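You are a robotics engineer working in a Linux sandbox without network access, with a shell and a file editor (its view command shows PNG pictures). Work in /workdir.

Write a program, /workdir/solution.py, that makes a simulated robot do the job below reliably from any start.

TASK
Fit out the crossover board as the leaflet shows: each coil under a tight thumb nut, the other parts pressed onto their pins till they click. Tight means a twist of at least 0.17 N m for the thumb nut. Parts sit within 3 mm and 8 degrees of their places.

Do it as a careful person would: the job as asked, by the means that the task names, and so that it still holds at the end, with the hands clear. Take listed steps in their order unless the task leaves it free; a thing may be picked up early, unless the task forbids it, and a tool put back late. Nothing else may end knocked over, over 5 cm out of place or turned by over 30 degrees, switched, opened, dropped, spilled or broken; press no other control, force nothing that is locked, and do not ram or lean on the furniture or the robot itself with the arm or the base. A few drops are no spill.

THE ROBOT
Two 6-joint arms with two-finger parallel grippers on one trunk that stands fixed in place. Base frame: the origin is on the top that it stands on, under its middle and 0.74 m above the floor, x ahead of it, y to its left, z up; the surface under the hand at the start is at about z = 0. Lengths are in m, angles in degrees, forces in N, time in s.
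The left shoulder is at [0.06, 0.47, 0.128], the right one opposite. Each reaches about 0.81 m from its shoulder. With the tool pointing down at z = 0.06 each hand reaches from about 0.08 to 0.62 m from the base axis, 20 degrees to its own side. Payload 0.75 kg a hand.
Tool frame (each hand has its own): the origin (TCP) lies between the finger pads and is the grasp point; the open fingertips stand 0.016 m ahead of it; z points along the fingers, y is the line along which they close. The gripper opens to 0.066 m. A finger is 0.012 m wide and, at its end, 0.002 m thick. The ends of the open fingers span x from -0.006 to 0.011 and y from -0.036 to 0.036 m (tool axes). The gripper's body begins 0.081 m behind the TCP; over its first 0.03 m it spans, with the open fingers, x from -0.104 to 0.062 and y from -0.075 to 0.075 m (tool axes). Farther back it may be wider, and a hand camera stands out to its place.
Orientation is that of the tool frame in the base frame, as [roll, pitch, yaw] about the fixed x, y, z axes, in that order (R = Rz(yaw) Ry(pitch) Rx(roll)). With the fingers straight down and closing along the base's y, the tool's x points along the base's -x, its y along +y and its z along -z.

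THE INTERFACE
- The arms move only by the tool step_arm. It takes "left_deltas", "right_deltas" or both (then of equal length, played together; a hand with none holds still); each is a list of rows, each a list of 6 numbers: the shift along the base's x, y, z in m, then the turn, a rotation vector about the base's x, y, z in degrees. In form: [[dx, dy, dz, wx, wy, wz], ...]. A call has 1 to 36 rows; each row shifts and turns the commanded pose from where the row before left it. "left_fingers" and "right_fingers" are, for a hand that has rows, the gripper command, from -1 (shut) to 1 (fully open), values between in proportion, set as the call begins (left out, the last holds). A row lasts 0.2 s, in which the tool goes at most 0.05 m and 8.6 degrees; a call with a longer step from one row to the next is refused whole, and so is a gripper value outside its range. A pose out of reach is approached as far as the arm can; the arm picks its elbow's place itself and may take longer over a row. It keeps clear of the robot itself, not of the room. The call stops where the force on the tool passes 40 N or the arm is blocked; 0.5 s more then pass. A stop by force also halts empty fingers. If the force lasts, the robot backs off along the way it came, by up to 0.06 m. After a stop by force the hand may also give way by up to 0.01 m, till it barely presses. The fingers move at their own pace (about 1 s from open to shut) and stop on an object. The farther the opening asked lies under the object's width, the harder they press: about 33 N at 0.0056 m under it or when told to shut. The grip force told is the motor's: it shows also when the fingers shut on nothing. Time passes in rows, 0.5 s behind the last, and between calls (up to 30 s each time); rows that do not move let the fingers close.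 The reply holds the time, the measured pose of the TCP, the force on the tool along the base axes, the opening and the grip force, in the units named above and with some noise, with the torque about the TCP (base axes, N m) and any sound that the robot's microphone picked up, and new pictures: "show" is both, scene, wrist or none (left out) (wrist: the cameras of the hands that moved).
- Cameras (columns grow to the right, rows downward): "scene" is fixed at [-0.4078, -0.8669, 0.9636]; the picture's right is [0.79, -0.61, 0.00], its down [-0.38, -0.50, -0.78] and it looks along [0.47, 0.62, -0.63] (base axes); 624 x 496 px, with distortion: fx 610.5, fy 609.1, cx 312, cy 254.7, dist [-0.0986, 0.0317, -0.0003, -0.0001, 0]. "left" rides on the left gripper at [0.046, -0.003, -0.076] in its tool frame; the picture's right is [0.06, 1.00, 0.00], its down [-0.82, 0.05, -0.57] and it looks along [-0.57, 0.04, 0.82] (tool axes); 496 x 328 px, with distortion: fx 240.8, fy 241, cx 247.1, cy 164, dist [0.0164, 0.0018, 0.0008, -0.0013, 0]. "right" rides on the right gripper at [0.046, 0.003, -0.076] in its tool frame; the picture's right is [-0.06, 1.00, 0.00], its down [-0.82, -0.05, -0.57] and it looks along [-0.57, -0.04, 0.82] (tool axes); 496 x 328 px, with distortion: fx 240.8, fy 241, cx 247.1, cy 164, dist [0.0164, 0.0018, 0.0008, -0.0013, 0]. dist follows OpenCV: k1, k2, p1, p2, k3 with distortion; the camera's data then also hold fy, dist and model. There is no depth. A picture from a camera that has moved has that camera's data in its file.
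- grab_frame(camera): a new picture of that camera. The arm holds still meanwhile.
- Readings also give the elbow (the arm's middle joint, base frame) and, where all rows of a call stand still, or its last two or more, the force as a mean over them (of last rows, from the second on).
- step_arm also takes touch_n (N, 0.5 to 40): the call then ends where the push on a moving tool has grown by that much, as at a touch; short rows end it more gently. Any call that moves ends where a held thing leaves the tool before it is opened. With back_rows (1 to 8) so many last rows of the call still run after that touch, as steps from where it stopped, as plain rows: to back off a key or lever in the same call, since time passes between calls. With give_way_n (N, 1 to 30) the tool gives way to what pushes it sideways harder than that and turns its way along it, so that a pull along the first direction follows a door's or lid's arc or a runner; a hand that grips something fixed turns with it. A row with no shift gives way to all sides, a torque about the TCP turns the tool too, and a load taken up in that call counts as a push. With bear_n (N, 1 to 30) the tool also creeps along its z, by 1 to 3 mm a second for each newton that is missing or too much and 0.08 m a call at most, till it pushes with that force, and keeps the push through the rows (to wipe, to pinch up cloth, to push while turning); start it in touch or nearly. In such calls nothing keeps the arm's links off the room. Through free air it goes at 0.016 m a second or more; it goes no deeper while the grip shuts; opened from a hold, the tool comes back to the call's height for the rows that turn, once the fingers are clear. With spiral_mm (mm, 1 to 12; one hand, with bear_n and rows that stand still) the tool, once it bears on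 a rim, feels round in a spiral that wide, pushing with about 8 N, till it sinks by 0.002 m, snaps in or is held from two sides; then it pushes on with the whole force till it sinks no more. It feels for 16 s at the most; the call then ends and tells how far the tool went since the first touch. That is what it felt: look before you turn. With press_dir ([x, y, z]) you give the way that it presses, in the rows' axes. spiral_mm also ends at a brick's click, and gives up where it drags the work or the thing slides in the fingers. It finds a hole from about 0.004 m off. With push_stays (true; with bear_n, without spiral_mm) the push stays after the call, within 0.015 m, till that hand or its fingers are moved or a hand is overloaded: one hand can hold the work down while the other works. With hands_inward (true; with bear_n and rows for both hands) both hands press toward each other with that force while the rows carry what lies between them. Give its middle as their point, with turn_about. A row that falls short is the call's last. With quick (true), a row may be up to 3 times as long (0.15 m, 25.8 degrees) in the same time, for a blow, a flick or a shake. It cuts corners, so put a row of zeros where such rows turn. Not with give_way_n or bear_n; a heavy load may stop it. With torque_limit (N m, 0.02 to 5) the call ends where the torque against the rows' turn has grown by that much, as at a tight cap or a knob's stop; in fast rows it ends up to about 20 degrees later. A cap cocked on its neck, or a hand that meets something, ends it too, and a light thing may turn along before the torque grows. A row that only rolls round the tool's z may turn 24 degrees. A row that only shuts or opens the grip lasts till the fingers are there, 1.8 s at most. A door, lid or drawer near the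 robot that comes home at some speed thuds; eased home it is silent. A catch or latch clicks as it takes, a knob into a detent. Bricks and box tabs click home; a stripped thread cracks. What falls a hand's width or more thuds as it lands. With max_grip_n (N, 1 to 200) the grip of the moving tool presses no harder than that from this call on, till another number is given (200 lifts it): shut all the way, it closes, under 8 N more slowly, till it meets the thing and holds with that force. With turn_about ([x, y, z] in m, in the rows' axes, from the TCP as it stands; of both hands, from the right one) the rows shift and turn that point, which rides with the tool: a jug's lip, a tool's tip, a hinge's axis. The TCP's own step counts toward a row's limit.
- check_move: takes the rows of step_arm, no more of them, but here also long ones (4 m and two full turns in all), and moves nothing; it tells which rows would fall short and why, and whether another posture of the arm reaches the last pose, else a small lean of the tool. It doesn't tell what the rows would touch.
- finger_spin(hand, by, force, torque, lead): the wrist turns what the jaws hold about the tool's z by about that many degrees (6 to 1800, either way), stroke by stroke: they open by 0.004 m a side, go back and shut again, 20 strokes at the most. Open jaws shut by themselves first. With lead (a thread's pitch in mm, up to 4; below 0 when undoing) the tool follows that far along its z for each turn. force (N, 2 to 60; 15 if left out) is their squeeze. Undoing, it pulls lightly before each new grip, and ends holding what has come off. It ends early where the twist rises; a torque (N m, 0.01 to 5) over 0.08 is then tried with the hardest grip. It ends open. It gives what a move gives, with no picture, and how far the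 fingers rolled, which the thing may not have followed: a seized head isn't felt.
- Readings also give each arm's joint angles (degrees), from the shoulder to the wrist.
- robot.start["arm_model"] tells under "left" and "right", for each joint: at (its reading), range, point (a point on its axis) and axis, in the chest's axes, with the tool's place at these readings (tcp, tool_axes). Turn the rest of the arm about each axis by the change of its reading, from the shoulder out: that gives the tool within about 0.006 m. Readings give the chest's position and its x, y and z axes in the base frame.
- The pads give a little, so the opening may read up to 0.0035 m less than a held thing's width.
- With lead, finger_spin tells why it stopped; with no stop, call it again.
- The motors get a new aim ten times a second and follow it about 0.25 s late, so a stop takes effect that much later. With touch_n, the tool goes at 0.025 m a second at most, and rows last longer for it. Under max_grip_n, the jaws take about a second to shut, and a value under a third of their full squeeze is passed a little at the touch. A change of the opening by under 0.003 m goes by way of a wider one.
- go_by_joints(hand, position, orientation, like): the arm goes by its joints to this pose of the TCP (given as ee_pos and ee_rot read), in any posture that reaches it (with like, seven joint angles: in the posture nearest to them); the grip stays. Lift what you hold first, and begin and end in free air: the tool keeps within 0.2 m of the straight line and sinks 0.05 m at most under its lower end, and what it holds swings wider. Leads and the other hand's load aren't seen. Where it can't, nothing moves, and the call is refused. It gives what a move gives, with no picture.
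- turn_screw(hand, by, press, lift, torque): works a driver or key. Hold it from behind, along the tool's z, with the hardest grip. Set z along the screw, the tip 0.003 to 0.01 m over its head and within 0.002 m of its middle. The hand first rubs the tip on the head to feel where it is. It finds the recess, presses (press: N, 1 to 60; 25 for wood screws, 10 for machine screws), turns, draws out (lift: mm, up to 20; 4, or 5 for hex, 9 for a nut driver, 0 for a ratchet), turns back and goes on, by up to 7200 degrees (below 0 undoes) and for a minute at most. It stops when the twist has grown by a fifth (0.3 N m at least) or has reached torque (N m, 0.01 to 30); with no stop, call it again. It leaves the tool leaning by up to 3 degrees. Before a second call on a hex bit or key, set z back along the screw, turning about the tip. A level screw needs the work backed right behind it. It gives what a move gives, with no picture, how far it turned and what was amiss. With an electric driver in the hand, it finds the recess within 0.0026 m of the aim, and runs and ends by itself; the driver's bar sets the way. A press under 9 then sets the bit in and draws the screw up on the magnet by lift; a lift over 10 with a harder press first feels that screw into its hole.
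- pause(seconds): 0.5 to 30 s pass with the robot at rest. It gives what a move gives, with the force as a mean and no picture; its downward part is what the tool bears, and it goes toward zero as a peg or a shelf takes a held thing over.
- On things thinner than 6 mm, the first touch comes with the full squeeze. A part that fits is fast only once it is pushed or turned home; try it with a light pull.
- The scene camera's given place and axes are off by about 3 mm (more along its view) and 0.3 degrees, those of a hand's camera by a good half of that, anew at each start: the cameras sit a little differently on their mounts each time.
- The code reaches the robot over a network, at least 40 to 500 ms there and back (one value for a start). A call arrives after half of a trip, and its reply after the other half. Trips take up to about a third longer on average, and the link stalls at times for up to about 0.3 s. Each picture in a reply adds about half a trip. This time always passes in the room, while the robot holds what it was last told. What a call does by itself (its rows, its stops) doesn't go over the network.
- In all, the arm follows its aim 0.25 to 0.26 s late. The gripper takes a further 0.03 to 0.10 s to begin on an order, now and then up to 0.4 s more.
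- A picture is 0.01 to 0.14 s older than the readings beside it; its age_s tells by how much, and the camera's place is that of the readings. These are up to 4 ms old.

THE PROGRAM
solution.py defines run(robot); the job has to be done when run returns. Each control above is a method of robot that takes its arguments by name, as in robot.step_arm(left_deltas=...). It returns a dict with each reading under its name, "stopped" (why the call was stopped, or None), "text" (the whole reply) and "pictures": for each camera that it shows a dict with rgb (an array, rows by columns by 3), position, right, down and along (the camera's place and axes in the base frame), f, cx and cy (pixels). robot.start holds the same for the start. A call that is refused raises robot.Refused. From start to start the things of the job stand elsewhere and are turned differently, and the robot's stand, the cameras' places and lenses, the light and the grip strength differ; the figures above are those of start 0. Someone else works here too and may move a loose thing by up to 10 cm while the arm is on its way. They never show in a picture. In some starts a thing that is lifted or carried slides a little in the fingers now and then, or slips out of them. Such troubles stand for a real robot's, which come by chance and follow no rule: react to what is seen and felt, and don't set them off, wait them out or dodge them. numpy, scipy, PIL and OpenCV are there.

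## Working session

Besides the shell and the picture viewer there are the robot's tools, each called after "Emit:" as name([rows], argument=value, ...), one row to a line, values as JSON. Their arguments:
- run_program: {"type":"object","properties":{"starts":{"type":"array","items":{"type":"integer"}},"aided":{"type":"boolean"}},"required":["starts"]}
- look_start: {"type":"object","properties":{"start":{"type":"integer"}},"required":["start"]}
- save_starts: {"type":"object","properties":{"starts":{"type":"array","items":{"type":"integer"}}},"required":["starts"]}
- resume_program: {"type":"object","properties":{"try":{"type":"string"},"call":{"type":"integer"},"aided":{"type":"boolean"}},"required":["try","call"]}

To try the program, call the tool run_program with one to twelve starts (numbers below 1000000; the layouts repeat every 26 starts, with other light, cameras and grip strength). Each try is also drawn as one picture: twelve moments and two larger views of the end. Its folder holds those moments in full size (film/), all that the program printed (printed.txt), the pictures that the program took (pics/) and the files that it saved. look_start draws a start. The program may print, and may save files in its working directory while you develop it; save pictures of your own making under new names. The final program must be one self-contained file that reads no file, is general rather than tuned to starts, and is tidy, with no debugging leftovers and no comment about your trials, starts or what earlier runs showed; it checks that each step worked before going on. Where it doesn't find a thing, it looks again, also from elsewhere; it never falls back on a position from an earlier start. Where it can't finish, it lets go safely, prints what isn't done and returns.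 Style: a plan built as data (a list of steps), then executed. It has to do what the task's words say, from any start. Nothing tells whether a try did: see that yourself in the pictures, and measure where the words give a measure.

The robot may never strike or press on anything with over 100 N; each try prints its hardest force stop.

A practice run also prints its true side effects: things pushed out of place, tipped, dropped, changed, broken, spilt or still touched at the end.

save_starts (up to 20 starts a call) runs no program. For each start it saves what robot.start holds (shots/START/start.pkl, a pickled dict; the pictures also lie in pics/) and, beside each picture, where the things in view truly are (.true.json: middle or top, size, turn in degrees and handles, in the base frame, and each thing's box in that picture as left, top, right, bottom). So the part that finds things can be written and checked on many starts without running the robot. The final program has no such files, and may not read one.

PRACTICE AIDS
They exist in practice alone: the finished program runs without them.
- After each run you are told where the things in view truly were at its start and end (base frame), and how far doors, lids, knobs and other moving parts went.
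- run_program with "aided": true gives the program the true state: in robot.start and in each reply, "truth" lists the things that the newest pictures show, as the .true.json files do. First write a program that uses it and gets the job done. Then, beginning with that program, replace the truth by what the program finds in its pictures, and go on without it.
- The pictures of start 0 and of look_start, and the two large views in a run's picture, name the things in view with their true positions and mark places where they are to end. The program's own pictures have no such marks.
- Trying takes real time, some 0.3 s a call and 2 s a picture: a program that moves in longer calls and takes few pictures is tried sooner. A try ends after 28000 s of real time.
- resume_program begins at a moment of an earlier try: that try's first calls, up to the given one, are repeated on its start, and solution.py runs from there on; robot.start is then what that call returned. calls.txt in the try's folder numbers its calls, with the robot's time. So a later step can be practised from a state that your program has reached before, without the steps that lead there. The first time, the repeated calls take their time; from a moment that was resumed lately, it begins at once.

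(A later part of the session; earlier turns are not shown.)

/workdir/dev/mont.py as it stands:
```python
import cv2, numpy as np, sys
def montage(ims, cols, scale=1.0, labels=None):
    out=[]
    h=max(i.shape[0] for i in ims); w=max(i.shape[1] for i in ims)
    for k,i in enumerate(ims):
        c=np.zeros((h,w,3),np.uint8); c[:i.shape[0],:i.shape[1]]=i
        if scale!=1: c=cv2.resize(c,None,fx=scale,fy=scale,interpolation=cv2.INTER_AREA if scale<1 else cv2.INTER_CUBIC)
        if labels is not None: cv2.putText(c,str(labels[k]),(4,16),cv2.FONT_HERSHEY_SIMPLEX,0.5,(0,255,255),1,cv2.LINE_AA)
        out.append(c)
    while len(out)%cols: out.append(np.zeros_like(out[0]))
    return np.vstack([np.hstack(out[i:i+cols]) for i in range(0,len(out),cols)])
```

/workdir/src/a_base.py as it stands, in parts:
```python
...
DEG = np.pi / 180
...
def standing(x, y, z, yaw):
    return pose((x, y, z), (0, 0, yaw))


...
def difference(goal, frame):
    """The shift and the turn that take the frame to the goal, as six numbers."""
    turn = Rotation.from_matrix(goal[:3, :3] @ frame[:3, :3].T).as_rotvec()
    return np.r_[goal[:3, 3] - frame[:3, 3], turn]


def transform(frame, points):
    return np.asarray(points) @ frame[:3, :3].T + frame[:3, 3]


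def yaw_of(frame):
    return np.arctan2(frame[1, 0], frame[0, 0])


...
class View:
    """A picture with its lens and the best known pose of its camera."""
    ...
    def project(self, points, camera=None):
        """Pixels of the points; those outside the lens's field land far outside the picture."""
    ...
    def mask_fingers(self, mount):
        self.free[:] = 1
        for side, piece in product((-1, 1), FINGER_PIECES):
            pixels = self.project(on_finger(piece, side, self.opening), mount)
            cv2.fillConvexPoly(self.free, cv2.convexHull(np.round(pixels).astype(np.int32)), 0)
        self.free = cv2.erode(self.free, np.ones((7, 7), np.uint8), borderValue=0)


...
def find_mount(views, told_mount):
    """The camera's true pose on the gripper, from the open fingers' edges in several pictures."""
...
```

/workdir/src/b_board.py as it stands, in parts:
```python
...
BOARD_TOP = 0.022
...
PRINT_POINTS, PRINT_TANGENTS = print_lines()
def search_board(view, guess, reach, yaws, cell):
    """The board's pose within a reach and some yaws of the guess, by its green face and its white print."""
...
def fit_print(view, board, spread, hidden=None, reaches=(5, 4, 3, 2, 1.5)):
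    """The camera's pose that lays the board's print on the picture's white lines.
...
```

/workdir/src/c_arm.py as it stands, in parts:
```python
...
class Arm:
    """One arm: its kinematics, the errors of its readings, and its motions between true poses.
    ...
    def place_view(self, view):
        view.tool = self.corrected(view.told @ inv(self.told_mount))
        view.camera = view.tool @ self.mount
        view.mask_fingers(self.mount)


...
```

Emit:
run_program(starts=[0,1,3,4,5,6,7,10,11,19,24,25], aided=true)

```text
start 0: the program ran to its end; ended at 201 s after 95 calls; force stops 0; side effects: none; picture: runs/010_start0/film.png
truly, at the start (base frame, m): large coil middle [0.478, 0.372, 0.014], turned 171.0 degrees; small coil middle [0.273, 0.169, 0.008], turned 30.0 degrees; thumb nut middle [0.322, 0.127, 0.007], turned -179.0 degrees; thumb nut middle [0.329, 0.231, 0.007], turned 107.0 degrees; thumb nut middle [0.136, 0.042, 0.007], turned 28.0 degrees; blue capacitor middle [0.089, -0.007, 0.024], turned -176.0 degrees; black capacitor middle [0.232, -0.358, 0.018], turned -144.0 degrees; yellow capacitor middle [0.145, -0.325, 0.014], turned -70.0 degrees; red capacitor middle [0.465, -0.268, 0.012], turned -37.0 degrees; tweeter fuse middle [0.397, -0.231, 0.012], turned -123.0 degrees; cement resistor middle [0.445, -0.361, 0.017], turned 56.0 degrees; cement resistor middle [0.192, -0.251, 0.017], turned -136.0 degrees; terminal strip middle [0.103, -0.072, 0.01], turned 128.0 degrees; terminal strip middle [0.303, -0.299, 0.01], turned -91.0 degrees; leaflet middle [0.542, -0.012, 0.133], turned -90.0 degrees
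truly, at the end (base frame, m): large coil middle [0.478, 0.372, 0.014], turned 171.0 degrees; small coil middle [0.273, 0.169, 0.008], turned 30.0 degrees; thumb nut middle [0.322, 0.127, 0.007], turned -179.0 degrees; thumb nut middle [0.329, 0.231, 0.007], turned 107.0 degrees; thumb nut middle [0.136, 0.042, 0.007], turned 28.0 degrees; blue capacitor middle [0.089, -0.007, 0.024], turned -176.0 degrees; black capacitor middle [0.232, -0.358, 0.018], turned -144.0 degrees; yellow capacitor middle [0.145, -0.325, 0.014], turned -70.0 degrees; red capacitor middle [0.465, -0.268, 0.012], turned -37.0 degrees; cement resistor middle [0.445, -0.361, 0.017], turned 56.0 degrees; terminal strip middle [0.103, -0.072, 0.01], turned 128.0 degrees; terminal strip middle [0.303, -0.299, 0.01], turned -91.0 degrees; cross screwdriver middle [0.36, 0.765, 0.015], turned 0.0 degrees; screw block middle [0.19, 0.765, 0.009], turned -90.0 degrees

start 1: the program ran to its end; ended at 179 s after 97 calls; force stops 0; side effects: none; picture: runs/010_start1/film.png
truly, at the start (base frame, m): large coil middle [0.453, 0.388, 0.014], turned -175.0 degrees; medium coil middle [0.343, 0.29, 0.011], turned -58.0 degrees; small coil middle [0.212, 0.214, 0.008], turned 153.0 degrees; thumb nut middle [0.387, 0.215, 0.007], turned -163.0 degrees; thumb nut middle [0.452, 0.02, 0.007], turned 47.0 degrees; thumb nut middle [0.474, 0.288, 0.007], turned 55.0 degrees; blue capacitor middle [0.306, -0.231, 0.024], turned -38.0 degrees; black capacitor middle [0.136, -0.145, 0.018], turned -92.0 degrees; yellow capacitor middle [0.382, -0.274, 0.014], turned -72.0 degrees; red capacitor middle [0.364, -0.321, 0.012], turned 165.0 degrees; tweeter fuse middle [0.462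, -0.193, 0.012], turned -30.0 degrees; cement resistor middle [0.451, -0.246, 0.017], turned -18.0 degrees; cement resistor middle [0.319, -0.334, 0.017], turned 75.0 degrees; terminal strip middle [0.447, -0.085, 0.01], turned 96.0 degrees; terminal strip middle [0.385, -0.4, 0.01], turned 134.0 degrees; leaflet middle [0.59, -0.075, 0.133], turned -91.0 degrees
truly, at the end (base frame, m): large coil middle [0.453, 0.388, 0.014], turned -175.0 degrees; medium coil middle [0.343, 0.29, 0.011], turned -58.0 degrees; small coil middle [0.212, 0.214, 0.008], turned 153.0 degrees; thumb nut middle [0.387, 0.215, 0.007], turned -163.0 degrees; thumb nut middle [0.452, 0.02, 0.007], turned 47.0 degrees; thumb nut middle [0.474, 0.288, 0.007], turned 55.0 degrees; blue capacitor middle [0.306, -0.231, 0.024], turned -38.0 degrees; black capacitor middle [0.141, -0.053, 0.018], turned -92.0 degrees; yellow capacitor middle [0.382, -0.274, 0.014], turned -72.0 degrees; red capacitor middle [0.364, -0.321, 0.012], turned 165.0 degrees; tweeter fuse middle [0.462, -0.193, 0.012], turned -30.0 degrees; cement resistor middle [0.451, -0.246, 0.017], turned -18.0 degrees; cement resistor middle [0.319, -0.334, 0.017], turned 75.0 degrees; terminal strip middle [0.447, -0.085, 0.01], turned 96.0 degrees; terminal strip middle [0.385, -0.4, 0.01], turned 134.0 degrees; screw block middle [0.24, 0.815, 0.009], turned -90.0 degrees

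start 3: the program ran to its end; ended at 212 s after 97 calls; force stops 0; side effects: none; picture: runs/010_start3/film.png
truly, at the start (base frame, m): large coil middle [0.148, 0.021, 0.014], turned 166.0 degrees; medium coil middle [0.402, 0.391, 0.011], turned -10.0 degrees; small coil middle [0.368, 0.28, 0.008], turned 170.0 degrees; thumb nut middle [0.437, 0.173, 0.007], turned 4.0 degrees; thumb nut middle [0.322, 0.477, 0.007], turned 70.0 degrees; thumb nut middle [0.165, 0.253, 0.007], turned -73.0 degrees; blue capacitor middle [0.403, -0.326, 0.024], turned 28.0 degrees; black capacitor middle [0.482, -0.125, 0.018], turned -162.0 degrees; yellow capacitor middle [0.059, -0.115, 0.014], turned -141.0 degrees; red capacitor middle [0.311, -0.273, 0.012], turned 27.0 degrees; tweeter fuse middle [0.449, 0.064, 0.012], turned 110.0 degrees; cement resistor middle [0.482, -0.323, 0.017], turned -81.0 degrees; cement resistor middle [0.407, -0.196, 0.017], turned -176.0 degrees; terminal strip middle [0.47, -0.06, 0.01], turned 9.0 degrees; terminal strip middle [0.366, -0.436, 0.01], turned -82.0 degrees; leaflet middle [0.625, -0.016, 0.133], turned -92.0 degrees
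truly, at the end (base frame, m): large coil middle [0.148, 0.021, 0.014], turned 166.0 degrees; medium coil middle [0.402, 0.391, 0.011], turned -10.0 degrees; small coil middle [0.368, 0.28, 0.008], turned 170.0 degrees; thumb nut middle [0.322, 0.477, 0.007], turned 70.0 degrees; blue capacitor middle [0.403, -0.326, 0.024], turned 28.0 degrees; black capacitor middle [0.482, -0.125, 0.018], turned -162.0 degrees; yellow capacitor middle [0.059, -0.115, 0.014], turned -141.0 degrees; red capacitor middle [0.311, -0.273, 0.012], turned 27.0 degrees; tweeter fuse middle [0.449, 0.064, 0.012], turned 110.0 degrees; cement resistor middle [0.482, -0.323, 0.017], turned -81.0 degrees; cement resistor middle [0.407, -0.196, 0.017], turned -176.0 degrees; terminal strip middle [0.47, -0.06, 0.01], turned 9.0 degrees; terminal strip middle [0.366, -0.436, 0.01], turned -82.0 degrees

start 4: the program ran to its end; ended at 190 s after 95 calls; force stops 0; side effects: none; picture: runs/010_start4/film.png
truly, at the start (base frame, m): large coil middle [0.338, 0.281, 0.014], turned 144.0 degrees; medium coil middle [0.125, 0.148, 0.011], turned 143.0 degrees; small coil middle [0.123, 0.022, 0.008], turned 174.0 degrees; thumb nut middle [0.531, 0.378, 0.007], turned 92.0 degrees; thumb nut middle [0.437, 0.182, 0.007], turned 84.0 degrees; thumb nut middle [0.407, 0.064, 0.007], turned 171.0 degrees; blue capacitor middle [0.11, -0.337, 0.024], turned -160.0 degrees; yellow capacitor middle [0.444, -0.056, 0.014], turned 144.0 degrees; red capacitor middle [0.337, -0.448, 0.012], turned -10.0 degrees; tweeter fuse middle [0.128, -0.046, 0.012], turned 47.0 degrees; cement resistor middle [0.227, -0.253, 0.017], turned -55.0 degrees; cement resistor middle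 [0.544, -0.375, 0.017], turned -63.0 degrees; terminal strip middle [0.072, -0.227, 0.01], turned -9.0 degrees; terminal strip middle [0.3, -0.246, 0.01], turned 29.0 degrees; leaflet middle [0.579, -0.035, 0.133], turned -90.0 degrees
truly, at the end (base frame, m): large coil middle [0.338, 0.281, 0.014], turned 144.0 degrees; medium coil middle [0.125, 0.148, 0.011], turned 143.0 degrees; small coil middle [0.123, 0.022, 0.008], turned 174.0 degrees; thumb nut middle [0.531, 0.378, 0.007], turned 92.0 degrees; thumb nut middle [0.437, 0.182, 0.007], turned 84.0 degrees; thumb nut middle [0.407, 0.064, 0.007], turned 171.0 degrees; blue capacitor middle [0.11, -0.337, 0.024], turned -160.0 degrees; yellow capacitor middle [0.444, -0.056, 0.014], turned 144.0 degrees; red capacitor middle [0.337, -0.448, 0.012], turned -10.0 degrees; tweeter fuse middle [0.128, -0.046, 0.012], turned 47.0 degrees; cement resistor middle [0.227, -0.253, 0.017], turned -55.0 degrees; cement resistor middle [0.544, -0.375, 0.017], turned -63.0 degrees; terminal strip middle [0.072, -0.227, 0.01], turned -9.0 degrees; terminal strip middle [0.3, -0.246, 0.01], turned 29.0 degrees; screw block middle [0.19, 0.815, 0.009], turned -90.0 degrees

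start 5: the program ran to its end; ended at 199 s after 95 calls; force stops 0; side effects: none; picture: runs/010_start5/film.png
truly, at the start (base frame, m): large coil middle [0.168, 0.107, 0.014], turned -6.0 degrees; medium coil middle [0.469, 0.35, 0.011], turned 17.0 degrees; small coil middle [0.536, 0.321, 0.008], turned 151.0 degrees; thumb nut middle [0.464, 0.121, 0.007], turned -86.0 degrees; thumb nut middle [0.441, 0.214, 0.007], turned -157.0 degrees; thumb nut middle [0.412, 0.448, 0.007], turned 96.0 degrees; blue capacitor middle [0.111, -0.093, 0.024], turned 18.0 degrees; black capacitor middle [0.157, -0.057, 0.018], turned 72.0 degrees; yellow capacitor middle [0.426, -0.284, 0.014], turned 15.0 degrees; red capacitor middle [0.254, -0.382, 0.012], turned 154.0 degrees; tweeter fuse middle [0.31, -0.476, 0.012], turned -160.0 degrees; cement resistor middle [0.143, -0.349, 0.017], turned -151.0 degrees; cement resistor middle [0.291, -0.234, 0.017], turned -99.0 degrees; terminal strip middle [0.174, -0.108, 0.01], turned -81.0 degrees; terminal strip middle [0.461, -0.17, 0.01], turned 170.0 degrees; leaflet middle [0.623, 0.001, 0.133], turned -90.0 degrees
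truly, at the end (base frame, m): large coil middle [0.168, 0.107, 0.014], turned -6.0 degrees; medium coil middle [0.469, 0.35, 0.011], turned 17.0 degrees; small coil middle [0.536, 0.321, 0.008], turned 151.0 degrees; thumb nut middle [0.464, 0.121, 0.007], turned -86.0 degrees; thumb nut middle [0.441, 0.214, 0.007], turned -157.0 degrees; thumb nut middle [0.412, 0.448, 0.007], turned 96.0 degrees; blue capacitor middle [0.025, -0.139, 0.024], turned 18.0 degrees; black capacitor middle [0.157, -0.057, 0.018], turned 72.0 degrees; yellow capacitor middle [0.426, -0.284, 0.014], turned 15.0 degrees; red capacitor middle [0.254, -0.382, 0.012], turned 154.0 degrees; tweeter fuse middle [0.31, -0.476, 0.012], turned -160.0 degrees; cement resistor middle [0.143, -0.349, 0.017], turned -151.0 degrees; cement resistor middle [0.291, -0.234, 0.017], turned -99.0 degrees; terminal strip middle [0.174, -0.108, 0.01], turned -81.0 degrees; terminal strip middle [0.461, -0.17, 0.01], turned 170.0 degrees; screw block middle [0.24, 0.815, 0.009], turned -90.0 degrees

start 6: the program ran to its end; ended at 194 s after 93 calls; force stops 0; side effects: none; picture: runs/010_start6/film.png
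truly, at the start (base frame, m): large coil middle [0.258, 0.317, 0.014], turned -115.0 degrees; medium coil middle [0.193, 0.397, 0.011], turned 134.0 degrees; small coil middle [0.413, 0.257, 0.008], turned 11.0 degrees; thumb nut middle [0.046, 0.186, 0.007], turned 119.0 degrees; thumb nut middle [0.423, 0.38, 0.007], turned -100.0 degrees; thumb nut middle [0.294, 0.393, 0.007], turned -138.0 degrees; blue capacitor middle [0.246, -0.249, 0.024], turned 25.0 degrees; black capacitor middle [0.397, -0.147, 0.018], turned 14.0 degrees; yellow capacitor middle [0.495, -0.295, 0.014], turned 105.0 degrees; red capacitor middle [0.385, -0.202, 0.012], turned -91.0 degrees; tweeter fuse middle [0.443, -0.07, 0.012], turned 111.0 degrees; cement resistor middle [0.449, -0.126, 0.017], turned -98.0 degrees; cement resistor middle [0.49, -0.176, 0.017], turned -137.0 degrees; terminal strip middle [0.441, -0.389, 0.01], turned -47.0 degrees; terminal strip middle [0.128, 0.0, 0.01], turned 73.0 degrees; leaflet middle [0.613, 0.093, 0.133], turned -95.0 degrees
truly, at the end (base frame, m): large coil middle [0.258, 0.317, 0.014], turned -115.0 degrees; medium coil middle [0.193, 0.397, 0.011], turned 134.0 degrees; small coil middle [0.413, 0.257, 0.008], turned 11.0 degrees; thumb nut middle [0.046, 0.186, 0.007], turned 119.0 degrees; thumb nut middle [0.423, 0.38, 0.007], turned -100.0 degrees; thumb nut middle [0.294, 0.393, 0.007], turned -138.0 degrees; blue capacitor middle [0.305, -0.277, 0.024], turned 27.0 degrees; black capacitor middle [0.397, -0.147, 0.018], turned 14.0 degrees; yellow capacitor middle [0.495, -0.295, 0.014], turned 105.0 degrees; red capacitor middle [0.385, -0.202, 0.012], turned -91.0 degrees; cement resistor middle [0.449, -0.126,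 0.017], turned -98.0 degrees; cement resistor middle [0.49, -0.176, 0.017], turned -137.0 degrees; terminal strip middle [0.441, -0.389, 0.01], turned -47.0 degrees

start 7: the program ran to its end; ended at 177 s after 93 calls; force stops 0; side effects: none; picture: runs/010_start7/film.png
truly, at the start (base frame, m): large coil middle [0.132, -0.058, 0.014], turned 51.0 degrees; medium coil middle [0.135, 0.301, 0.011], turned -145.0 degrees; small coil middle [0.28, 0.358, 0.008], turned -59.0 degrees; thumb nut middle [0.333, 0.213, 0.007], turned 178.0 degrees; thumb nut middle [0.478, 0.241, 0.007], turned -133.0 degrees; thumb nut middle [0.198, 0.454, 0.007], turned -94.0 degrees; blue capacitor middle [0.477, -0.134, 0.024], turned -144.0 degrees; black capacitor middle [0.184, -0.204, 0.018], turned 111.0 degrees; yellow capacitor middle [0.322, -0.249, 0.014], turned 65.0 degrees; red capacitor middle [0.47, 0.025, 0.012], turned 115.0 degrees; tweeter fuse middle [0.333, -0.301, 0.012], turned 27.0 degrees; cement resistor middle [0.235, -0.186, 0.017], turned 154.0 degrees; cement resistor middle [0.484, -0.299, 0.017], turned 123.0 degrees; terminal strip middle [0.151, -0.141, 0.01], turned -101.0 degrees; terminal strip middle [0.072, -0.206, 0.01], turned -37.0 degrees; leaflet middle [0.62, -0.077, 0.133], turned -87.0 degrees
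truly, at the end (base frame, m): large coil middle [0.132, -0.058, 0.014], turned 51.0 degrees; medium coil middle [0.135, 0.301, 0.011], turned -145.0 degrees; small coil middle [0.28, 0.358, 0.008], turned -59.0 degrees; thumb nut middle [0.333, 0.213, 0.007], turned 178.0 degrees; thumb nut middle [0.478, 0.241, 0.007], turned -133.0 degrees; thumb nut middle [0.198, 0.454, 0.007], turned -94.0 degrees; blue capacitor middle [0.477, -0.134, 0.024], turned -144.0 degrees; yellow capacitor middle [0.322, -0.249, 0.014], turned 65.0 degrees; red capacitor middle [0.47, 0.025, 0.012], turned 115.0 degrees; tweeter fuse middle [0.333, -0.301, 0.012], turned 27.0 degrees; cement resistor middle [0.484, -0.299, 0.017], turned 123.0 degrees; terminal strip middle [0.072, -0.206, 0.01], turned -37.0 degrees; screw block middle [0.24, 0.815, 0.009], turned -90.0 degrees

start 10: the program ran to its end; ended at 174 s after 93 calls; force stops 0; side effects: none; picture: runs/010_start10/film.png
truly, at the start (base frame, m): large coil middle [0.152, 0.237, 0.014], turned -151.0 degrees; medium coil middle [0.184, 0.36, 0.011], turned 140.0 degrees; small coil middle [0.411, 0.288, 0.008], turned -26.0 degrees; thumb nut middle [0.159, -0.008, 0.007], turned -95.0 degrees; thumb nut middle [0.355, 0.482, 0.007], turned 20.0 degrees; thumb nut middle [0.366, 0.419, 0.007], turned -1.0 degrees; blue capacitor middle [0.141, -0.058, 0.024], turned -12.0 degrees; black capacitor middle [0.608, -0.344, 0.018], turned 48.0 degrees; yellow capacitor middle [0.287, -0.232, 0.014], turned -116.0 degrees; red capacitor middle [0.343, -0.356, 0.012], turned 70.0 degrees; tweeter fuse middle [0.467, -0.22, 0.012], turned 150.0 degrees; cement resistor middle [0.284, -0.287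, 0.017], turned 93.0 degrees; cement resistor middle [0.373, -0.195, 0.017], turned 101.0 degrees; terminal strip middle [0.195, -0.449, 0.01], turned -80.0 degrees; terminal strip middle [0.151, -0.172, 0.01], turned 134.0 degrees; leaflet middle [0.61, 0.021, 0.133], turned -89.0 degrees
truly, at the end (base frame, m): large coil middle [0.152, 0.237, 0.014], turned -151.0 degrees; medium coil middle [0.184, 0.36, 0.011], turned 140.0 degrees; small coil middle [0.411, 0.288, 0.008], turned -26.0 degrees; thumb nut middle [0.159, -0.008, 0.007], turned -95.0 degrees; thumb nut middle [0.355, 0.482, 0.007], turned 20.0 degrees; thumb nut middle [0.366, 0.419, 0.007], turned -1.0 degrees; blue capacitor middle [0.141, -0.058, 0.024], turned -12.0 degrees; black capacitor middle [0.608, -0.344, 0.018], turned 48.0 degrees; yellow capacitor middle [0.287, -0.232, 0.014], turned -116.0 degrees; red capacitor middle [0.343, -0.356, 0.012], turned 70.0 degrees; tweeter fuse middle [0.467, -0.22, 0.012], turned 150.0 degrees; cement resistor middle [0.284, -0.287, 0.017], turned 93.0 degrees; cement resistor middle [0.373, -0.195, 0.017], turned 101.0 degrees; terminal strip middle [0.195, -0.449, 0.01], turned -80.0 degrees; terminal strip middle [0.151, -0.172, 0.01], turned 134.0 degrees

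start 11: the program ran to its end; ended at 185 s after 91 calls; force stops 0; side effects: none; picture: runs/010_start11/film.png
truly, at the start (base frame, m): large coil middle [0.42, 0.091, 0.014], turned -165.0 degrees; medium coil middle [0.102, -0.002, 0.011], turned -44.0 degrees; small coil middle [0.053, 0.332, 0.008], turned 23.0 degrees; thumb nut middle [0.377, 0.208, 0.007], turned 179.0 degrees; thumb nut middle [0.355, 0.127, 0.007], turned -101.0 degrees; thumb nut middle [0.374, 0.276, 0.007], turned 132.0 degrees; blue capacitor middle [0.318, -0.303, 0.024], turned 54.0 degrees; black capacitor middle [0.254, -0.388, 0.018], turned -142.0 degrees; yellow capacitor middle [0.307, -0.374, 0.014], turned -66.0 degrees; red capacitor middle [0.136, -0.199, 0.012], turned 162.0 degrees; tweeter fuse middle [0.45, -0.322, 0.012], turned -1.0 degrees; cement resistor middle [0.194, -0.42, 0.017], turned 83.0 degrees; cement resistor middle [0.202, -0.31, 0.017], turned 119.0 degrees; terminal strip middle [0.152, -0.26, 0.01], turned -127.0 degrees; terminal strip middle [0.216, -0.49, 0.01], turned -49.0 degrees; leaflet middle [0.578, -0.067, 0.133], turned -91.0 degrees
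truly, at the end (base frame, m): large coil middle [0.42, 0.091, 0.014], turned -165.0 degrees; medium coil middle [0.102, -0.002, 0.011], turned -44.0 degrees; thumb nut middle [0.377, 0.208, 0.007], turned 179.0 degrees; thumb nut middle [0.355, 0.127, 0.007], turned -101.0 degrees; thumb nut middle [0.374, 0.276, 0.007], turned 132.0 degrees; blue capacitor middle [0.318, -0.303, 0.024], turned 54.0 degrees; black capacitor middle [0.254, -0.388, 0.018], turned -142.0 degrees; yellow capacitor middle [0.307, -0.374, 0.014], turned -66.0 degrees; red capacitor middle [0.136, -0.199, 0.012], turned 162.0 degrees; tweeter fuse middle [0.45, -0.322, 0.012], turned -1.0 degrees; cement resistor middle [0.194, -0.42, 0.017], turned 83.0 degrees; cement resistor middle [0.202, -0.31, 0.017], turned 119.0 degrees; terminal strip middle [0.152, -0.26, 0.01], turned -127.0 degrees; terminal strip middle [0.216, -0.49, 0.01], turned -49.0 degrees

start 19: the program ran to its end; ended at 166 s after 91 calls; force stops 0; side effects: none; picture: runs/010_start19/film.png
truly, at the start (base frame, m): large coil middle [0.085, 0.261, 0.014], turned 170.0 degrees; medium coil middle [0.359, 0.352, 0.011], turned 61.0 degrees; small coil middle [0.416, 0.279, 0.008], turned 152.0 degrees; thumb nut middle [0.156, 0.163, 0.007], turned 39.0 degrees; thumb nut middle [0.225, 0.401, 0.007], turned -73.0 degrees; thumb nut middle [0.275, 0.47, 0.007], turned 110.0 degrees; blue capacitor middle [0.238, -0.202, 0.024], turned -163.0 degrees; black capacitor middle [0.243, -0.293, 0.018], turned -79.0 degrees; yellow capacitor middle [0.417, -0.129, 0.014], turned -144.0 degrees; red capacitor middle [0.12, -0.051, 0.012], turned -91.0 degrees; tweeter fuse middle [0.365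, -0.226, 0.012], turned -178.0 degrees; cement resistor middle [-0.006, -0.074, 0.017], turned 2.0 degrees; cement resistor middle [0.07, -0.312, 0.017], turned 87.0 degrees; terminal strip middle [0.303, -0.171, 0.01], turned 27.0 degrees; terminal strip middle [0.167, -0.367, 0.01], turned 99.0 degrees; leaflet middle [0.568, -0.008, 0.133], turned -91.0 degrees
truly, at the end (base frame, m): large coil middle [0.085, 0.261, 0.014], turned 170.0 degrees; medium coil middle [0.359, 0.352, 0.011], turned 61.0 degrees; small coil middle [0.416, 0.279, 0.008], turned 152.0 degrees; thumb nut middle [0.156, 0.163, 0.007], turned 39.0 degrees; thumb nut middle [0.225, 0.401, 0.007], turned -73.0 degrees; thumb nut middle [0.275, 0.47, 0.007], turned 110.0 degrees; blue capacitor middle [0.238, -0.202, 0.024], turned -163.0 degrees; black capacitor middle [0.243, -0.293, 0.018], turned -79.0 degrees; yellow capacitor middle [0.417, -0.129, 0.014], turned -144.0 degrees; red capacitor middle [0.12, -0.051, 0.012], turned -91.0 degrees; tweeter fuse middle [0.365, -0.226, 0.012], turned -178.0 degrees; cement resistor middle [-0.006, -0.074, 0.017], turned 2.0 degrees; cement resistor middle [0.07, -0.312, 0.017], turned 87.0 degrees; terminal strip middle [0.303, -0.171, 0.01], turned 27.0 degrees

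start 24: the program ran to its end; ended at 204 s after 93 calls; force stops 0; side effects: none; picture: runs/010_start24/film.png
truly, at the start (base frame, m): large coil middle [0.243, 0.378, 0.014], turned 137.0 degrees; medium coil middle [0.359, 0.313, 0.011], turned 100.0 degrees; small coil middle [0.16, 0.004, 0.008], turned -79.0 degrees; thumb nut middle [0.472, 0.412, 0.007], turned 102.0 degrees; thumb nut middle [0.455, 0.228, 0.007], turned -173.0 degrees; thumb nut middle [0.242, 0.495, 0.007], turned 138.0 degrees; blue capacitor middle [0.088, -0.213, 0.024], turned 74.0 degrees; black capacitor middle [0.094, -0.085, 0.018], turned 156.0 degrees; yellow capacitor middle [0.173, -0.122, 0.014], turned 157.0 degrees; red capacitor middle [0.291, -0.35, 0.012], turned 47.0 degrees; tweeter fuse middle [0.27, -0.21, 0.012], turned 119.0 degrees; cement resistor middle [0.235, -0.234, 0.017], turned -78.0 degrees; terminal strip middle [0.354, -0.513, 0.01], turned -7.0 degrees; terminal strip middle [0.454, -0.057, 0.01], turned -79.0 degrees; leaflet middle [0.612, -0.104, 0.133], turned -93.0 degrees
truly, at the end (base frame, m): large coil middle [0.243, 0.378, 0.014], turned 137.0 degrees; medium coil middle [0.359, 0.313, 0.011], turned 100.0 degrees; thumb nut middle [0.472, 0.412, 0.007], turned 102.0 degrees; thumb nut middle [0.455, 0.228, 0.007], turned -173.0 degrees; thumb nut middle [0.242, 0.495, 0.007], turned 138.0 degrees; blue capacitor middle [0.088, -0.213, 0.024], turned 74.0 degrees; yellow capacitor middle [0.173, -0.122, 0.014], turned 157.0 degrees; red capacitor middle [0.291, -0.35, 0.012], turned 47.0 degrees; tweeter fuse middle [0.27, -0.21, 0.012], turned 119.0 degrees; cement resistor middle [0.235, -0.234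, 0.017], turned -78.0 degrees; cement resistor middle [0.096, -0.329, 0.017], turned -175.0 degrees; terminal strip middle [0.354, -0.513, 0.01], turned -7.0 degrees; leaflet middle [0.612, -0.104, 0.133], turned -93.0 degrees; screw block middle [0.24, 0.815, 0.009], turned -90.0 degrees

start 25: the program ran to its end; ended at 186 s after 97 calls; force stops 0; side effects: none; picture: runs/010_start25/film.png
truly, at the start (base frame, m): large coil middle [0.285, 0.397, 0.014], turned 20.0 degrees; medium coil middle [0.097, 0.037, 0.011], turned 68.0 degrees; small coil middle [0.101, 0.236, 0.008], turned -153.0 degrees; thumb nut middle [0.42, 0.069, 0.007], turned 151.0 degrees; thumb nut middle [0.132, 0.134, 0.007], turned 141.0 degrees; thumb nut middle [0.465, 0.446, 0.007], turned -130.0 degrees; blue capacitor middle [0.309, -0.32, 0.024], turned -58.0 degrees; black capacitor middle [0.227, -0.287, 0.018], turned 120.0 degrees; yellow capacitor middle [0.067, -0.251, 0.014], turned 131.0 degrees; red capacitor middle [0.195, -0.162, 0.012], turned 111.0 degrees; tweeter fuse middle [0.298, -0.182, 0.012], turned -3.0 degrees; cement resistor middle [0.143, -0.152, 0.017], turned -128.0 degrees; cement resistor middle [0.207, -0.123, 0.017], turned 8.0 degrees; terminal strip middle [0.426, -0.077, 0.01], turned 122.0 degrees; terminal strip middle [0.425, -0.242, 0.01], turned 32.0 degrees; leaflet middle [0.569, 0.055, 0.133], turned -89.0 degrees
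truly, at the end (base frame, m): large coil middle [0.285, 0.397, 0.014], turned 20.0 degrees; medium coil middle [0.097, 0.037, 0.011], turned 68.0 degrees; small coil middle [0.101, 0.236, 0.008], turned -153.0 degrees; thumb nut middle [0.42, 0.069, 0.007], turned 151.0 degrees; thumb nut middle [0.132, 0.134, 0.007], turned 141.0 degrees; thumb nut middle [0.465, 0.446, 0.007], turned -130.0 degrees; blue capacitor middle [0.309, -0.32, 0.024], turned -58.0 degrees; black capacitor middle [0.227, -0.287, 0.018], turned 120.0 degrees; yellow capacitor middle [0.067, -0.251, 0.014], turned 131.0 degrees; red capacitor middle [0.195, -0.162, 0.012], turned 111.0 degrees; tweeter fuse middle [0.298, -0.182, 0.012], turned -3.0 degrees; cement resistor middle [0.143, -0.152, 0.017], turned -128.0 degrees; cement resistor middle [0.207, -0.123, 0.017], turned 8.0 degrees; terminal strip middle [0.426, -0.077, 0.01], turned 122.0 degrees; terminal strip middle [0.425, -0.242, 0.01], turned 32.0 degrees; leaflet middle [0.569, 0.055, 0.133], turned -89.0 degrees
```

```bash
cd /workdir; ls runs; for d in runs/010*; do echo $d; tail -n 3 $d/out.txt | cut -c1-220; done
```

```text
002_start1
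004_start0
005_start0
005_start26
006_start0
007_start2
008_start2
009_start2
010_start0
010_start1
010_start10
010_start11
010_start19
010_start24
010_start25
010_start3
010_start4
010_start5
010_start6
010_start7
runs/010_start0
right cal 272 [0.52 0.44 0.3  2.38 3.3  1.21]
board [ 0.27 -0.05  0.02] -89.82432924982746 0.34764364359227873 [array([ 0.31, -0.01,  0.14,  0.62,  0.73,  1.56]), array([-0.85, -0.51,  0.28,  3.43, -0.77,  5.12])] [array([ 0.9 , -0.07, -3.9 ]), array([-1.24,  2.08, 
end 201.3 [ 280.8 -399.9  156.8] tilt [-0.2 -0.1] hd -0.1 F [6.91, 2.02, 0.65] w 0.0659 0.1  
runs/010_start1
right cal 291 [0.48 0.37 0.25 2.05 2.98 1.08]
board [0.32 0.   0.02] -89.95172848092156 0.35843835688688297 [array([-0.32, -0.2 ,  0.22,  1.09,  0.81,  0.79]), array([-0.03, -0.47,  0.25,  0.67, -0.12, -1.12])] [array([-0.17, -1.16,  0.9 ]), array([ 1.03, -0.55, -1.
end 178.8 [ 282.1 -399.8  157.1] tilt [-0.3 -0.2] hd 0.1 F [7.24, 2.18, 1.21] w 0.066 0.1  
runs/010_start10
right cal 266 [0.52 0.47 0.27 2.63 3.25 1.25]
board [0.32 0.   0.02] -90.04554066886165 0.338220724325764 [array([-0.25, -0.17,  0.25,  0.98,  0.86, -2.79]), array([-1.45, -0.33,  0.28,  3.68,  1.08, -0.03])] [array([ 2.56,  0.42, -1.34]), array([-2.07,  0.02, -0.03
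end 174.0 [ 279.4 -400.5  163.6] tilt [ 0.1 -0.3] hd 0.1 F [6.3, 1.57, 0.9] w 0.066 0.0  
runs/010_start11
right cal 307 [0.45 0.37 0.27 1.99 2.95 0.99]
board [ 0.28 -0.04  0.02] -89.29509233451103 0.3462627056990328 [array([-0.83,  0.32, -0.35,  4.48,  0.19, -0.3 ]), array([ 0.86,  0.44, -0.82, -0.42, -2.27,  0.17])] [array([ 1.81, -2.11,  2.22]), array([-1.22,  0.29,  
end 185.1 [ 282.1 -397.6  157.6] tilt [-0.3 -0.4] hd 0.2 F [5.92, 2.21, 0.74] w 0.0657 0.1  
runs/010_start19
right cal 284 [0.43 0.44 0.31 2.38 2.88 1.22]
board [0.27 0.05 0.02] -89.61137492659115 0.3360822423345051 [array([ 1.79, -0.77,  0.24, -4.25, -0.19,  0.8 ]), array([-0.13, -0.36,  0.13,  1.06, -1.52, -0.23])] [array([-1.53,  0.06,  0.09]), array([0.4 , 2.37, 0.04])
end 165.7 [ 281.6 -397.7  157.9] tilt [-0.4 -0.1] hd 0.2 F [7.41, 2.8, 0.96] w 0.0659 0.0  
runs/010_start24
right cal 56 [ 1.47  3.61  0.82 16.96  9.5   7.46]
board [ 0.32 -0.    0.02] -90.11964802282917 0.5747738841812715 [array([ 0.05, -0.41,  0.39, -1.88, -1.05, -2.64]), array([-2.67, -0.53,  0.19,  4.2 ,  2.99, -2.25])] [array([ 0.06, -1.53,  2.89]), array([ 0.27,  1.19, -
end 203.9 [ 281.2 -401.8  154.9] tilt [ 0.1 -0.2] hd 0.1 F [7.39, 2.44, 0.27] w 0.0659 0.1  
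runs/010_start25
right cal 308 [0.46 0.38 0.28 2.01 2.96 1.02]
board [0.26 0.05 0.02] -89.83619556287898 0.3401670937839887 [array([ 0.22, -0.11,  0.2 ,  0.74,  2.01,  2.68]), array([ 0.09, -0.53, -0.07,  1.97,  0.04, -4.27])] [array([ 1.58, -0.59, -2.6 ]), array([ 3.05, -1.19, -0.6
end 186.1 [ 281.4 -397.1  158.2] tilt [-0.6 -0.1] hd 0.2 F [6.76, 2.66, 0.38] w 0.0659 0.1  
runs/010_start3
right cal 268 [0.53 0.47 0.28 2.61 3.31 1.26]
board [0.32 0.   0.02] -89.53768635160456 0.36348581283249437 [array([ 1.94, -0.26,  0.15, -2.97,  2.72, -1.84]), array([-0.04, -0.38,  0.32,  1.48, -0.57,  0.99])] [array([-1.68, -0.78,  1.49]), array([-0.59,  0.64,  2.
end 211.6 [ 283.7 -401.7  156.9] tilt [-0.2 -0. ] hd -0.8 F [6.86, 1.49, 0.34] w 0.0659 0.1  
runs/010_start4
right cal 312 [0.4  0.34 0.28 1.9  2.73 0.96]
board [ 0.27 -0.    0.02] -89.73779823169507 0.39838768443643585 [array([ 0.34, -0.24, -0.17, -1.16, -0.81,  0.71]), array([ 1.49,  0.22, -0.15, -3.48, -1.57, -4.9 ])] [array([ 0.15, -1.62, -0.81]), array([0.01, 0.97, 0.
end 189.8 [ 279.9 -404.2  154.2] tilt [-0.5 -0.2] hd -0.2 F [5.41, 1.19, -1.13] w 0.0659 0.1  
runs/010_start5
right cal 274 [0.57 0.48 0.3  2.61 3.47 1.25]
board [0.32 0.   0.02] -90.11683014888152 0.3193561089102017 [array([ 0.19,  0.03, -0.03, -0.09,  0.67,  0.5 ]), array([-0.44, -0.32, -0.01,  1.52,  0.34, -2.8 ])] [array([-0.55, -1.6 , -0.43]), array([ 0.26, -0.2 , -4.1
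end 199.2 [ 278.7 -402.1  153.5] tilt [-1.4 -0.2] hd -0.2 F [0.6, -0.41, -5.68] w 0.066 0.2  
runs/010_start6
right cal 249 [0.48 0.4  0.24 2.52 3.08 1.26]
board [0.32 0.05 0.02] -92.33069119591264 0.6460247916878233 [array([-1.46,  0.02, -0.05,  0.86, -2.09, -0.93]), array([ 0.6 , -0.49,  1.44, -3.85,  1.08,  1.62])] [array([-1.28,  0.39,  2.6 ]), array([-2.66, -1.12,  2.1
end 193.8 [ 282.6 -401.1  158.5] tilt [-0.6 -0.5] hd -0.1 F [7.51, 1.7, 1.29] w 0.0661 0.1  
runs/010_start7
right cal 266 [0.46 0.42 0.34 2.34 3.18 1.25]
board [0.31 0.   0.02] -88.93986376244106 0.47587873150432025 [array([ 1.21,  0.01, -0.33, -0.97,  3.38,  1.12]), array([ 3.01,  0.22,  0.01, -5.85, -1.6 ,  0.4 ])] [array([ 0.98,  0.1 , -0.53]), array([ 1.08,  2.77, -1.
end 176.8 [ 280.8 -400.3  155.7] tilt [-0.4 -0.3] hd 0.1 F [6.08, 1.95, 0.85] w 0.0662 0.0  
```

```bash
cd /workdir && for s in 6 7 24 11; do echo == $s; cut -c1-330 runs/010_start$s/out.txt | head -9; done; cat > /tmp/m1.py <<'E'
import sys,pickle,cv2,numpy as np
sys.path.insert(0,'dev')
from mont import montage
ims=[]
for s in (6,24):
    L=pickle.load(open(f'runs/010_start{s}/log.pkl','rb'))
    ims+=[e['rgb'][...,::-1] for e in L if e['tag']=='cal']
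cv2.imwrite('v/a.png',montage(ims,4,0.75))
E
python3 /tmp/m1.py
```

```text
== 6
left cal 405 [0.83 0.43 0.29 1.89 4.06 0.68]
left cal 514 [0.61 0.26 0.39 1.65 3.14 0.75]
left cal 298 [0.73 0.4  0.38 2.67 4.26 1.09]
left cal 353 [0.44 0.34 0.24 1.88 2.8  1.02]
right cal 297 [1.11 0.58 0.34 2.74 5.79 0.95]
right cal 124 [1.87 0.35 0.64 2.38 9.28 2.64]
right cal 86 [1.28 0.59 0.56 2.73 7.28 1.77]
right cal 249 [0.48 0.4  0.24 2.52 3.08 1.26]
board [0.32 0.05 0.02] -92.33069119591264 0.6460247916878233 [array([-1.46,  0.02, -0.05,  0.86, -2.09, -0.93]), array([ 0.6 , -0.49,  1.44, -3.85,  1.08,  1.62])] [array([-1.28,  0.39,  2.6 ]), array([-2.66, -1.12,  2.14])]
== 7
left cal 468 [0.9  0.51 0.26 2.17 4.18 0.7 ]
left cal 556 [0.52 0.27 0.38 1.62 2.6  0.75]
left cal 319 [0.66 0.47 0.39 2.9  3.61 1.12]
left cal 335 [0.44 0.39 0.27 2.18 2.8  1.09]
right cal 335 [0.96 0.55 0.45 2.53 5.1  0.85]
right cal 537 [0.52 0.26 0.46 1.52 2.57 0.83]
right cal 360 [0.62 0.35 0.38 2.22 3.61 1.03]
right cal 266 [0.46 0.42 0.34 2.34 3.18 1.25]
board [0.31 0.   0.02] -88.93986376244106 0.47587873150432025 [array([ 1.21,  0.01, -0.33, -0.97,  3.38,  1.12]), array([ 3.01,  0.22,  0.01, -5.85, -1.6 ,  0.4 ])] [array([ 0.98,  0.1 , -0.53]), array([ 1.08,  2.77, -1.09])]
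== 24
left cal 430 [0.83 0.51 0.2  2.2  4.01 0.68]
left cal 530 [0.54 0.26 0.28 1.39 2.86 0.69]
left cal 126 [ 1.93  1.83  1.01  9.45 11.83  1.82]
left cal 91 [ 1.42  1.55  2.46  9.32 10.26  5.93]
right cal 286 [1.39 0.54 0.48 2.58 6.51 1.12]
right cal 524 [0.59 0.25 0.61 1.66 2.59 0.99]
right cal 72 [1.08 1.   0.9  4.47 5.42 1.91]
right cal 56 [ 1.47  3.61  0.82 16.96  9.5   7.46]
board [ 0.32 -0.    0.02] -90.11964802282917 0.5747738841812715 [array([ 0.05, -0.41,  0.39, -1.88, -1.05, -2.64]), array([-2.67, -0.53,  0.19,  4.2 ,  2.99, -2.25])] [array([ 0.06, -1.53,  2.89]), array([ 0.27,  1.19, -0.63])]
== 11
left cal 423 [0.78 0.44 0.27 1.9  3.85 0.72]
left cal 492 [0.57 0.26 0.38 1.63 3.02 0.77]
left cal 288 [0.89 0.45 0.37 2.86 5.16 1.17]
left cal 334 [0.41 0.32 0.22 1.9  2.66 1.04]
right cal 353 [0.87 0.44 0.3  2.01 4.4  0.71]
right cal 544 [0.58 0.23 0.32 1.32 2.92 0.74]
right cal 276 [0.81 0.4  0.42 2.78 4.78 1.23]
right cal 307 [0.45 0.37 0.27 1.99 2.95 0.99]
board [ 0.28 -0.04  0.02] -89.29509233451103 0.3462627056990328 [array([-0.83,  0.32, -0.35,  4.48,  0.19, -0.3 ]), array([ 0.86,  0.44, -0.82, -0.42, -2.27,  0.17])] [array([ 1.81, -2.11,  2.22]), array([-1.22,  0.29,  2.61])]
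```

View /workdir/v/a.png

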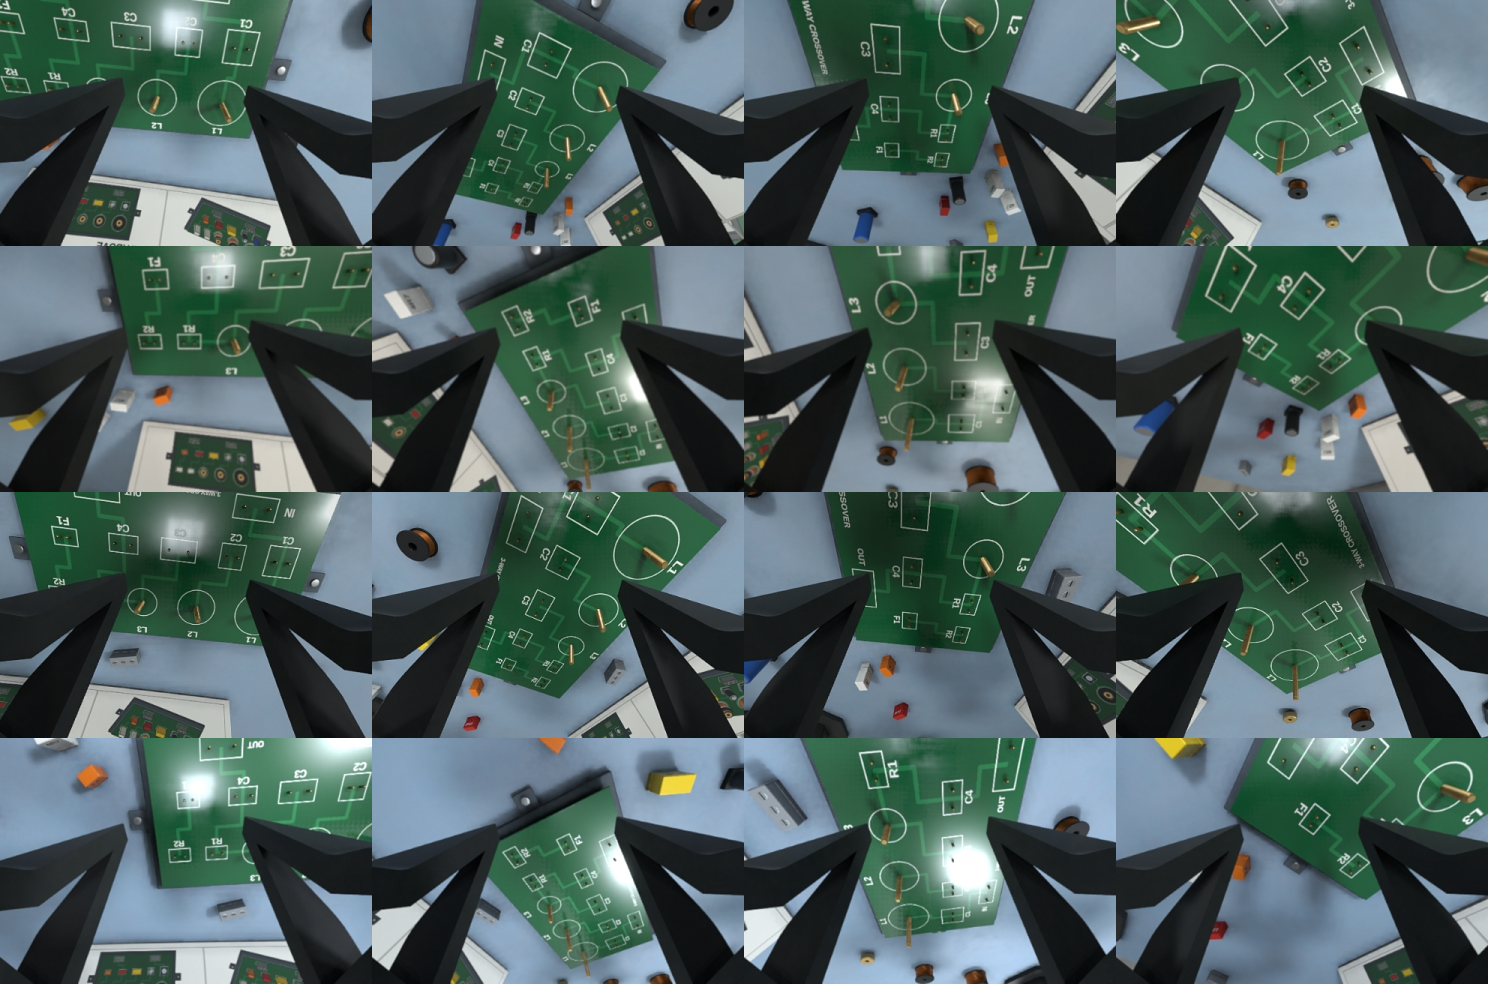

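```bash
cd /workdir && cat > dev/data.py <<'E'
import pickle,sys,glob,os,time
sys.path.insert(0,'/workdir/dev')
for _f in sorted(glob.glob('/workdir/src/[a-z]_*.py')): exec(compile(open(_f).read(),_f,'exec'))
from mont import montage
np.set_printoptions(suppress=True,linewidth=170,precision=2)
STARTS=[0,1,3,4,5,6,7,10,11,19,24,25]
def fake(s):
    class R: start=pickle.load(open(f'/workdir/shots/{s}/start.pkl','rb'))
    return R
def view_of(e,R):
    p=dict(R.start['pictures'][e['side']]); p['rgb']=e['rgb']
    v=View(p); v.told=e['told']; v.opening=e['opening']; v.camera=e['camera']; v.tool=e['tool']; v.mask_fingers(e['mount']); v.e=e
    return v
def load(s,run='010'):
    R=fake(s if s<28 else s%26); L=pickle.load(open(f'/workdir/runs/{run}_start{s}/log.pkl','rb'))
    return R,L
E
cat > dev/t_cal.py <<'E'
exec(open('/workdir/dev/data.py').read())
for s in STARTS:
    R,L=load(s); arms=[Arm(R,h) for h in ('left','right')]
    v=View(R.start['pictures']['scene'])
    B0=search_board(v,standing(0.3,0,BOARD_TOP,-90*DEG),0.2,np.arange(-30,31,3)*DEG,0.003)
    B=[e for e in L if e['tag']=='board'][0]['B']
    sc=View([e for e in L if e['tag']=='scene'][0]['pic']); B1=search_board(sc,standing(0.3,0,BOARD_TOP,-90*DEG),0.2,np.arange(-30,31,3)*DEG,0.003)
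    out=[]
    for a in arms:
        views=[view_of(e,R) for e in L if e['tag']=='cal' and e['side']==a.side]
        a.mount=find_mount(views,a.told_mount)
        for w in views:
            a.place_view(w)
            b=search_board(w,B0,0.07,np.arange(-12,12.1,1.5)*DEG,0.002)
            c,n,cov=fit_print(w,b,np.array([0.02]*3+[0.1]*3),reaches=(7,6,5,4,3,2,1.5))
            out.append((n,*((b[:2,3]-B[:2,3])*1000).round().astype(int).tolist()))
    print(s,(B0[:2,3]-B[:2,3])*1000,round(yaw_of(B0)/DEG),(B1[:2,3]-B[:2,3])*1000,out)
E
python3 dev/t_cal.py
```

```text
0 [ 5.42 -0.3 ] -90 [5.42 2.7 ] [(367, -2, -7), (508, 0, -6), (314, -4, -9), (335, -2, -7), (389, 1, -9), (526, -7, -10), (305, 12, -17), (272, 2, -5)]
1 [9.8  4.53] -90 [9.8  4.53] [(378, 2, -8), (493, 4, -8), (336, 0, -6), (322, 0, -8), (336, 2, -3), (528, 4, -7), (288, 4, -5), (293, 2, 1)]
3 [ 3.89 -7.59] -90 [ 6.89 -7.59] [(374, 4, -14), (528, 1, -13), (316, 6, -12), (321, 1, -15), (349, 2, -8), (532, 2, -14), (326, 6, -10), (269, 4, -4)]
4 [-2.94 -1.3 ] -90 [-2.94 -1.3 ] [(382, -1, 7), (532, -1, 11), (295, 1, 11), (350, -1, 5), (345, -3, -5), (563, 4, -8), (324, -7, -5), (315, -2, -9)]
5 [ 5.33 -9.46] -90 [ 8.33 -9.46] [(373, 1, -3), (533, 1, -3), (295, 1, -3), (362, 1, -3), (352, 5, -3), (546, 7, -8), (340, 5, -5), (274, 6, -1)]
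6 [ 8.91 11.58] -90 [ 5.91 11.58] [(420, -3, 12), (514, -3, 14), (298, 3, 16), (351, 1, 12), (296, -7, 20), (125, -1, 18), (87, -8, 38), (249, -7, 16)]
7 [ -8.94 -16.38] -90 [ -5.94 -13.38] [(465, 5, -16), (556, 7, -18), (320, 1, -18), (334, 1, -18), (335, -6, -3), (536, -2, -3), (365, -8, -4), (267, -2, -7)]
10 [1.7  2.16] -90 [1.7  2.16] [(422, -3, -10), (493, -5, -10), (344, -1, -6), (328, -1, -8), (364, 8, 0), (547, 6, -2), (325, 8, 0), (265, 8, 4)]
11 [ 3.24 -3.21] -90 [ 3.24 -3.21] [(423, -15, -10), (496, -11, -8), (287, -16, -12), (330, -13, -6), (353, -7, -17), (544, -5, -25), (276, -3, -17), (309, -5, -17)]
19 [-12.26  -2.08] -90 [-12.26  -2.08] [(457, 4, 8), (560, 0, 9), (299, 7, 13), (352, 2, 3), (428, 0, -10), (566, -2, -20), (322, 2, -14), (284, 0, -8)]
24 [  0.56 -40.66] -90 [0.56 4.34] [(453, 5, 9), (533, 0, 9), (260, 7, 11), (388, 6, 7), (268, 9, 8), (527, 7, 6), (453, 9, 10), (181, 9, 13)]
25 [8.06 3.84] -90 [8.06 3.84] [(348, 7, -12), (542, 11, -14), (388, 3, -20), (316, 3, -12), (407, 11, -8), (563, 17, -21), (322, 11, -14), (310, 11, -4)]
```

```bash
cd /workdir && cat > /tmp/t.py <<'E'
exec(open('/workdir/dev/data.py').read())
s=6
R,L=load(s); arms=[Arm(R,h) for h in ('left','right')]
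B=[e for e in L if e['tag']=='board'][0]['B']; a=arms[1]; B0=standing(B[0,3],B[1,3],BOARD_TOP,-90*DEG)
views=[view_of(e,R) for e in L if e['tag']=='cal' and e['side']==a.side]
a.mount=find_mount(views,a.told_mount); ims=[]
for w in views[1:3]:
    a.place_view(w)
    b=search_board(w,B0,0.07,np.arange(-12,12.1,1.5)*DEG,0.002)
    c,n,cov=fit_print(w,b,np.array([0.02]*3+[0.1]*3),reaches=(7,6,5,4,3,2,1.5))
    print(n,difference(c,w.camera)*[1000,1000,1000,57,57,57],yaw_of(b)/DEG)
    im=cv2.resize(w.rgb.astype(np.uint8)[...,::-1],None,fx=1.5,fy=1.5).copy()
    for cam,col in ((w.camera,(0,0,255)),(c,(0,255,255))):
        for p in w.project(transform(b,PRINT_POINTS),cam): cv2.circle(im,tuple(np.round(p*1.5+0.25).astype(int).tolist()),0,col,-1)
    ims.append(im)
cv2.imwrite('/workdir/v/a.png',montage(ims,2))
E
python3 /tmp/t.py
```

```text
126 [-1.54 -1.27 -6.32  1.09 -0.02 -1.85] -94.5
88 [-9.18  5.11  0.64 -0.53 -2.36 -2.3 ] -93.0
```

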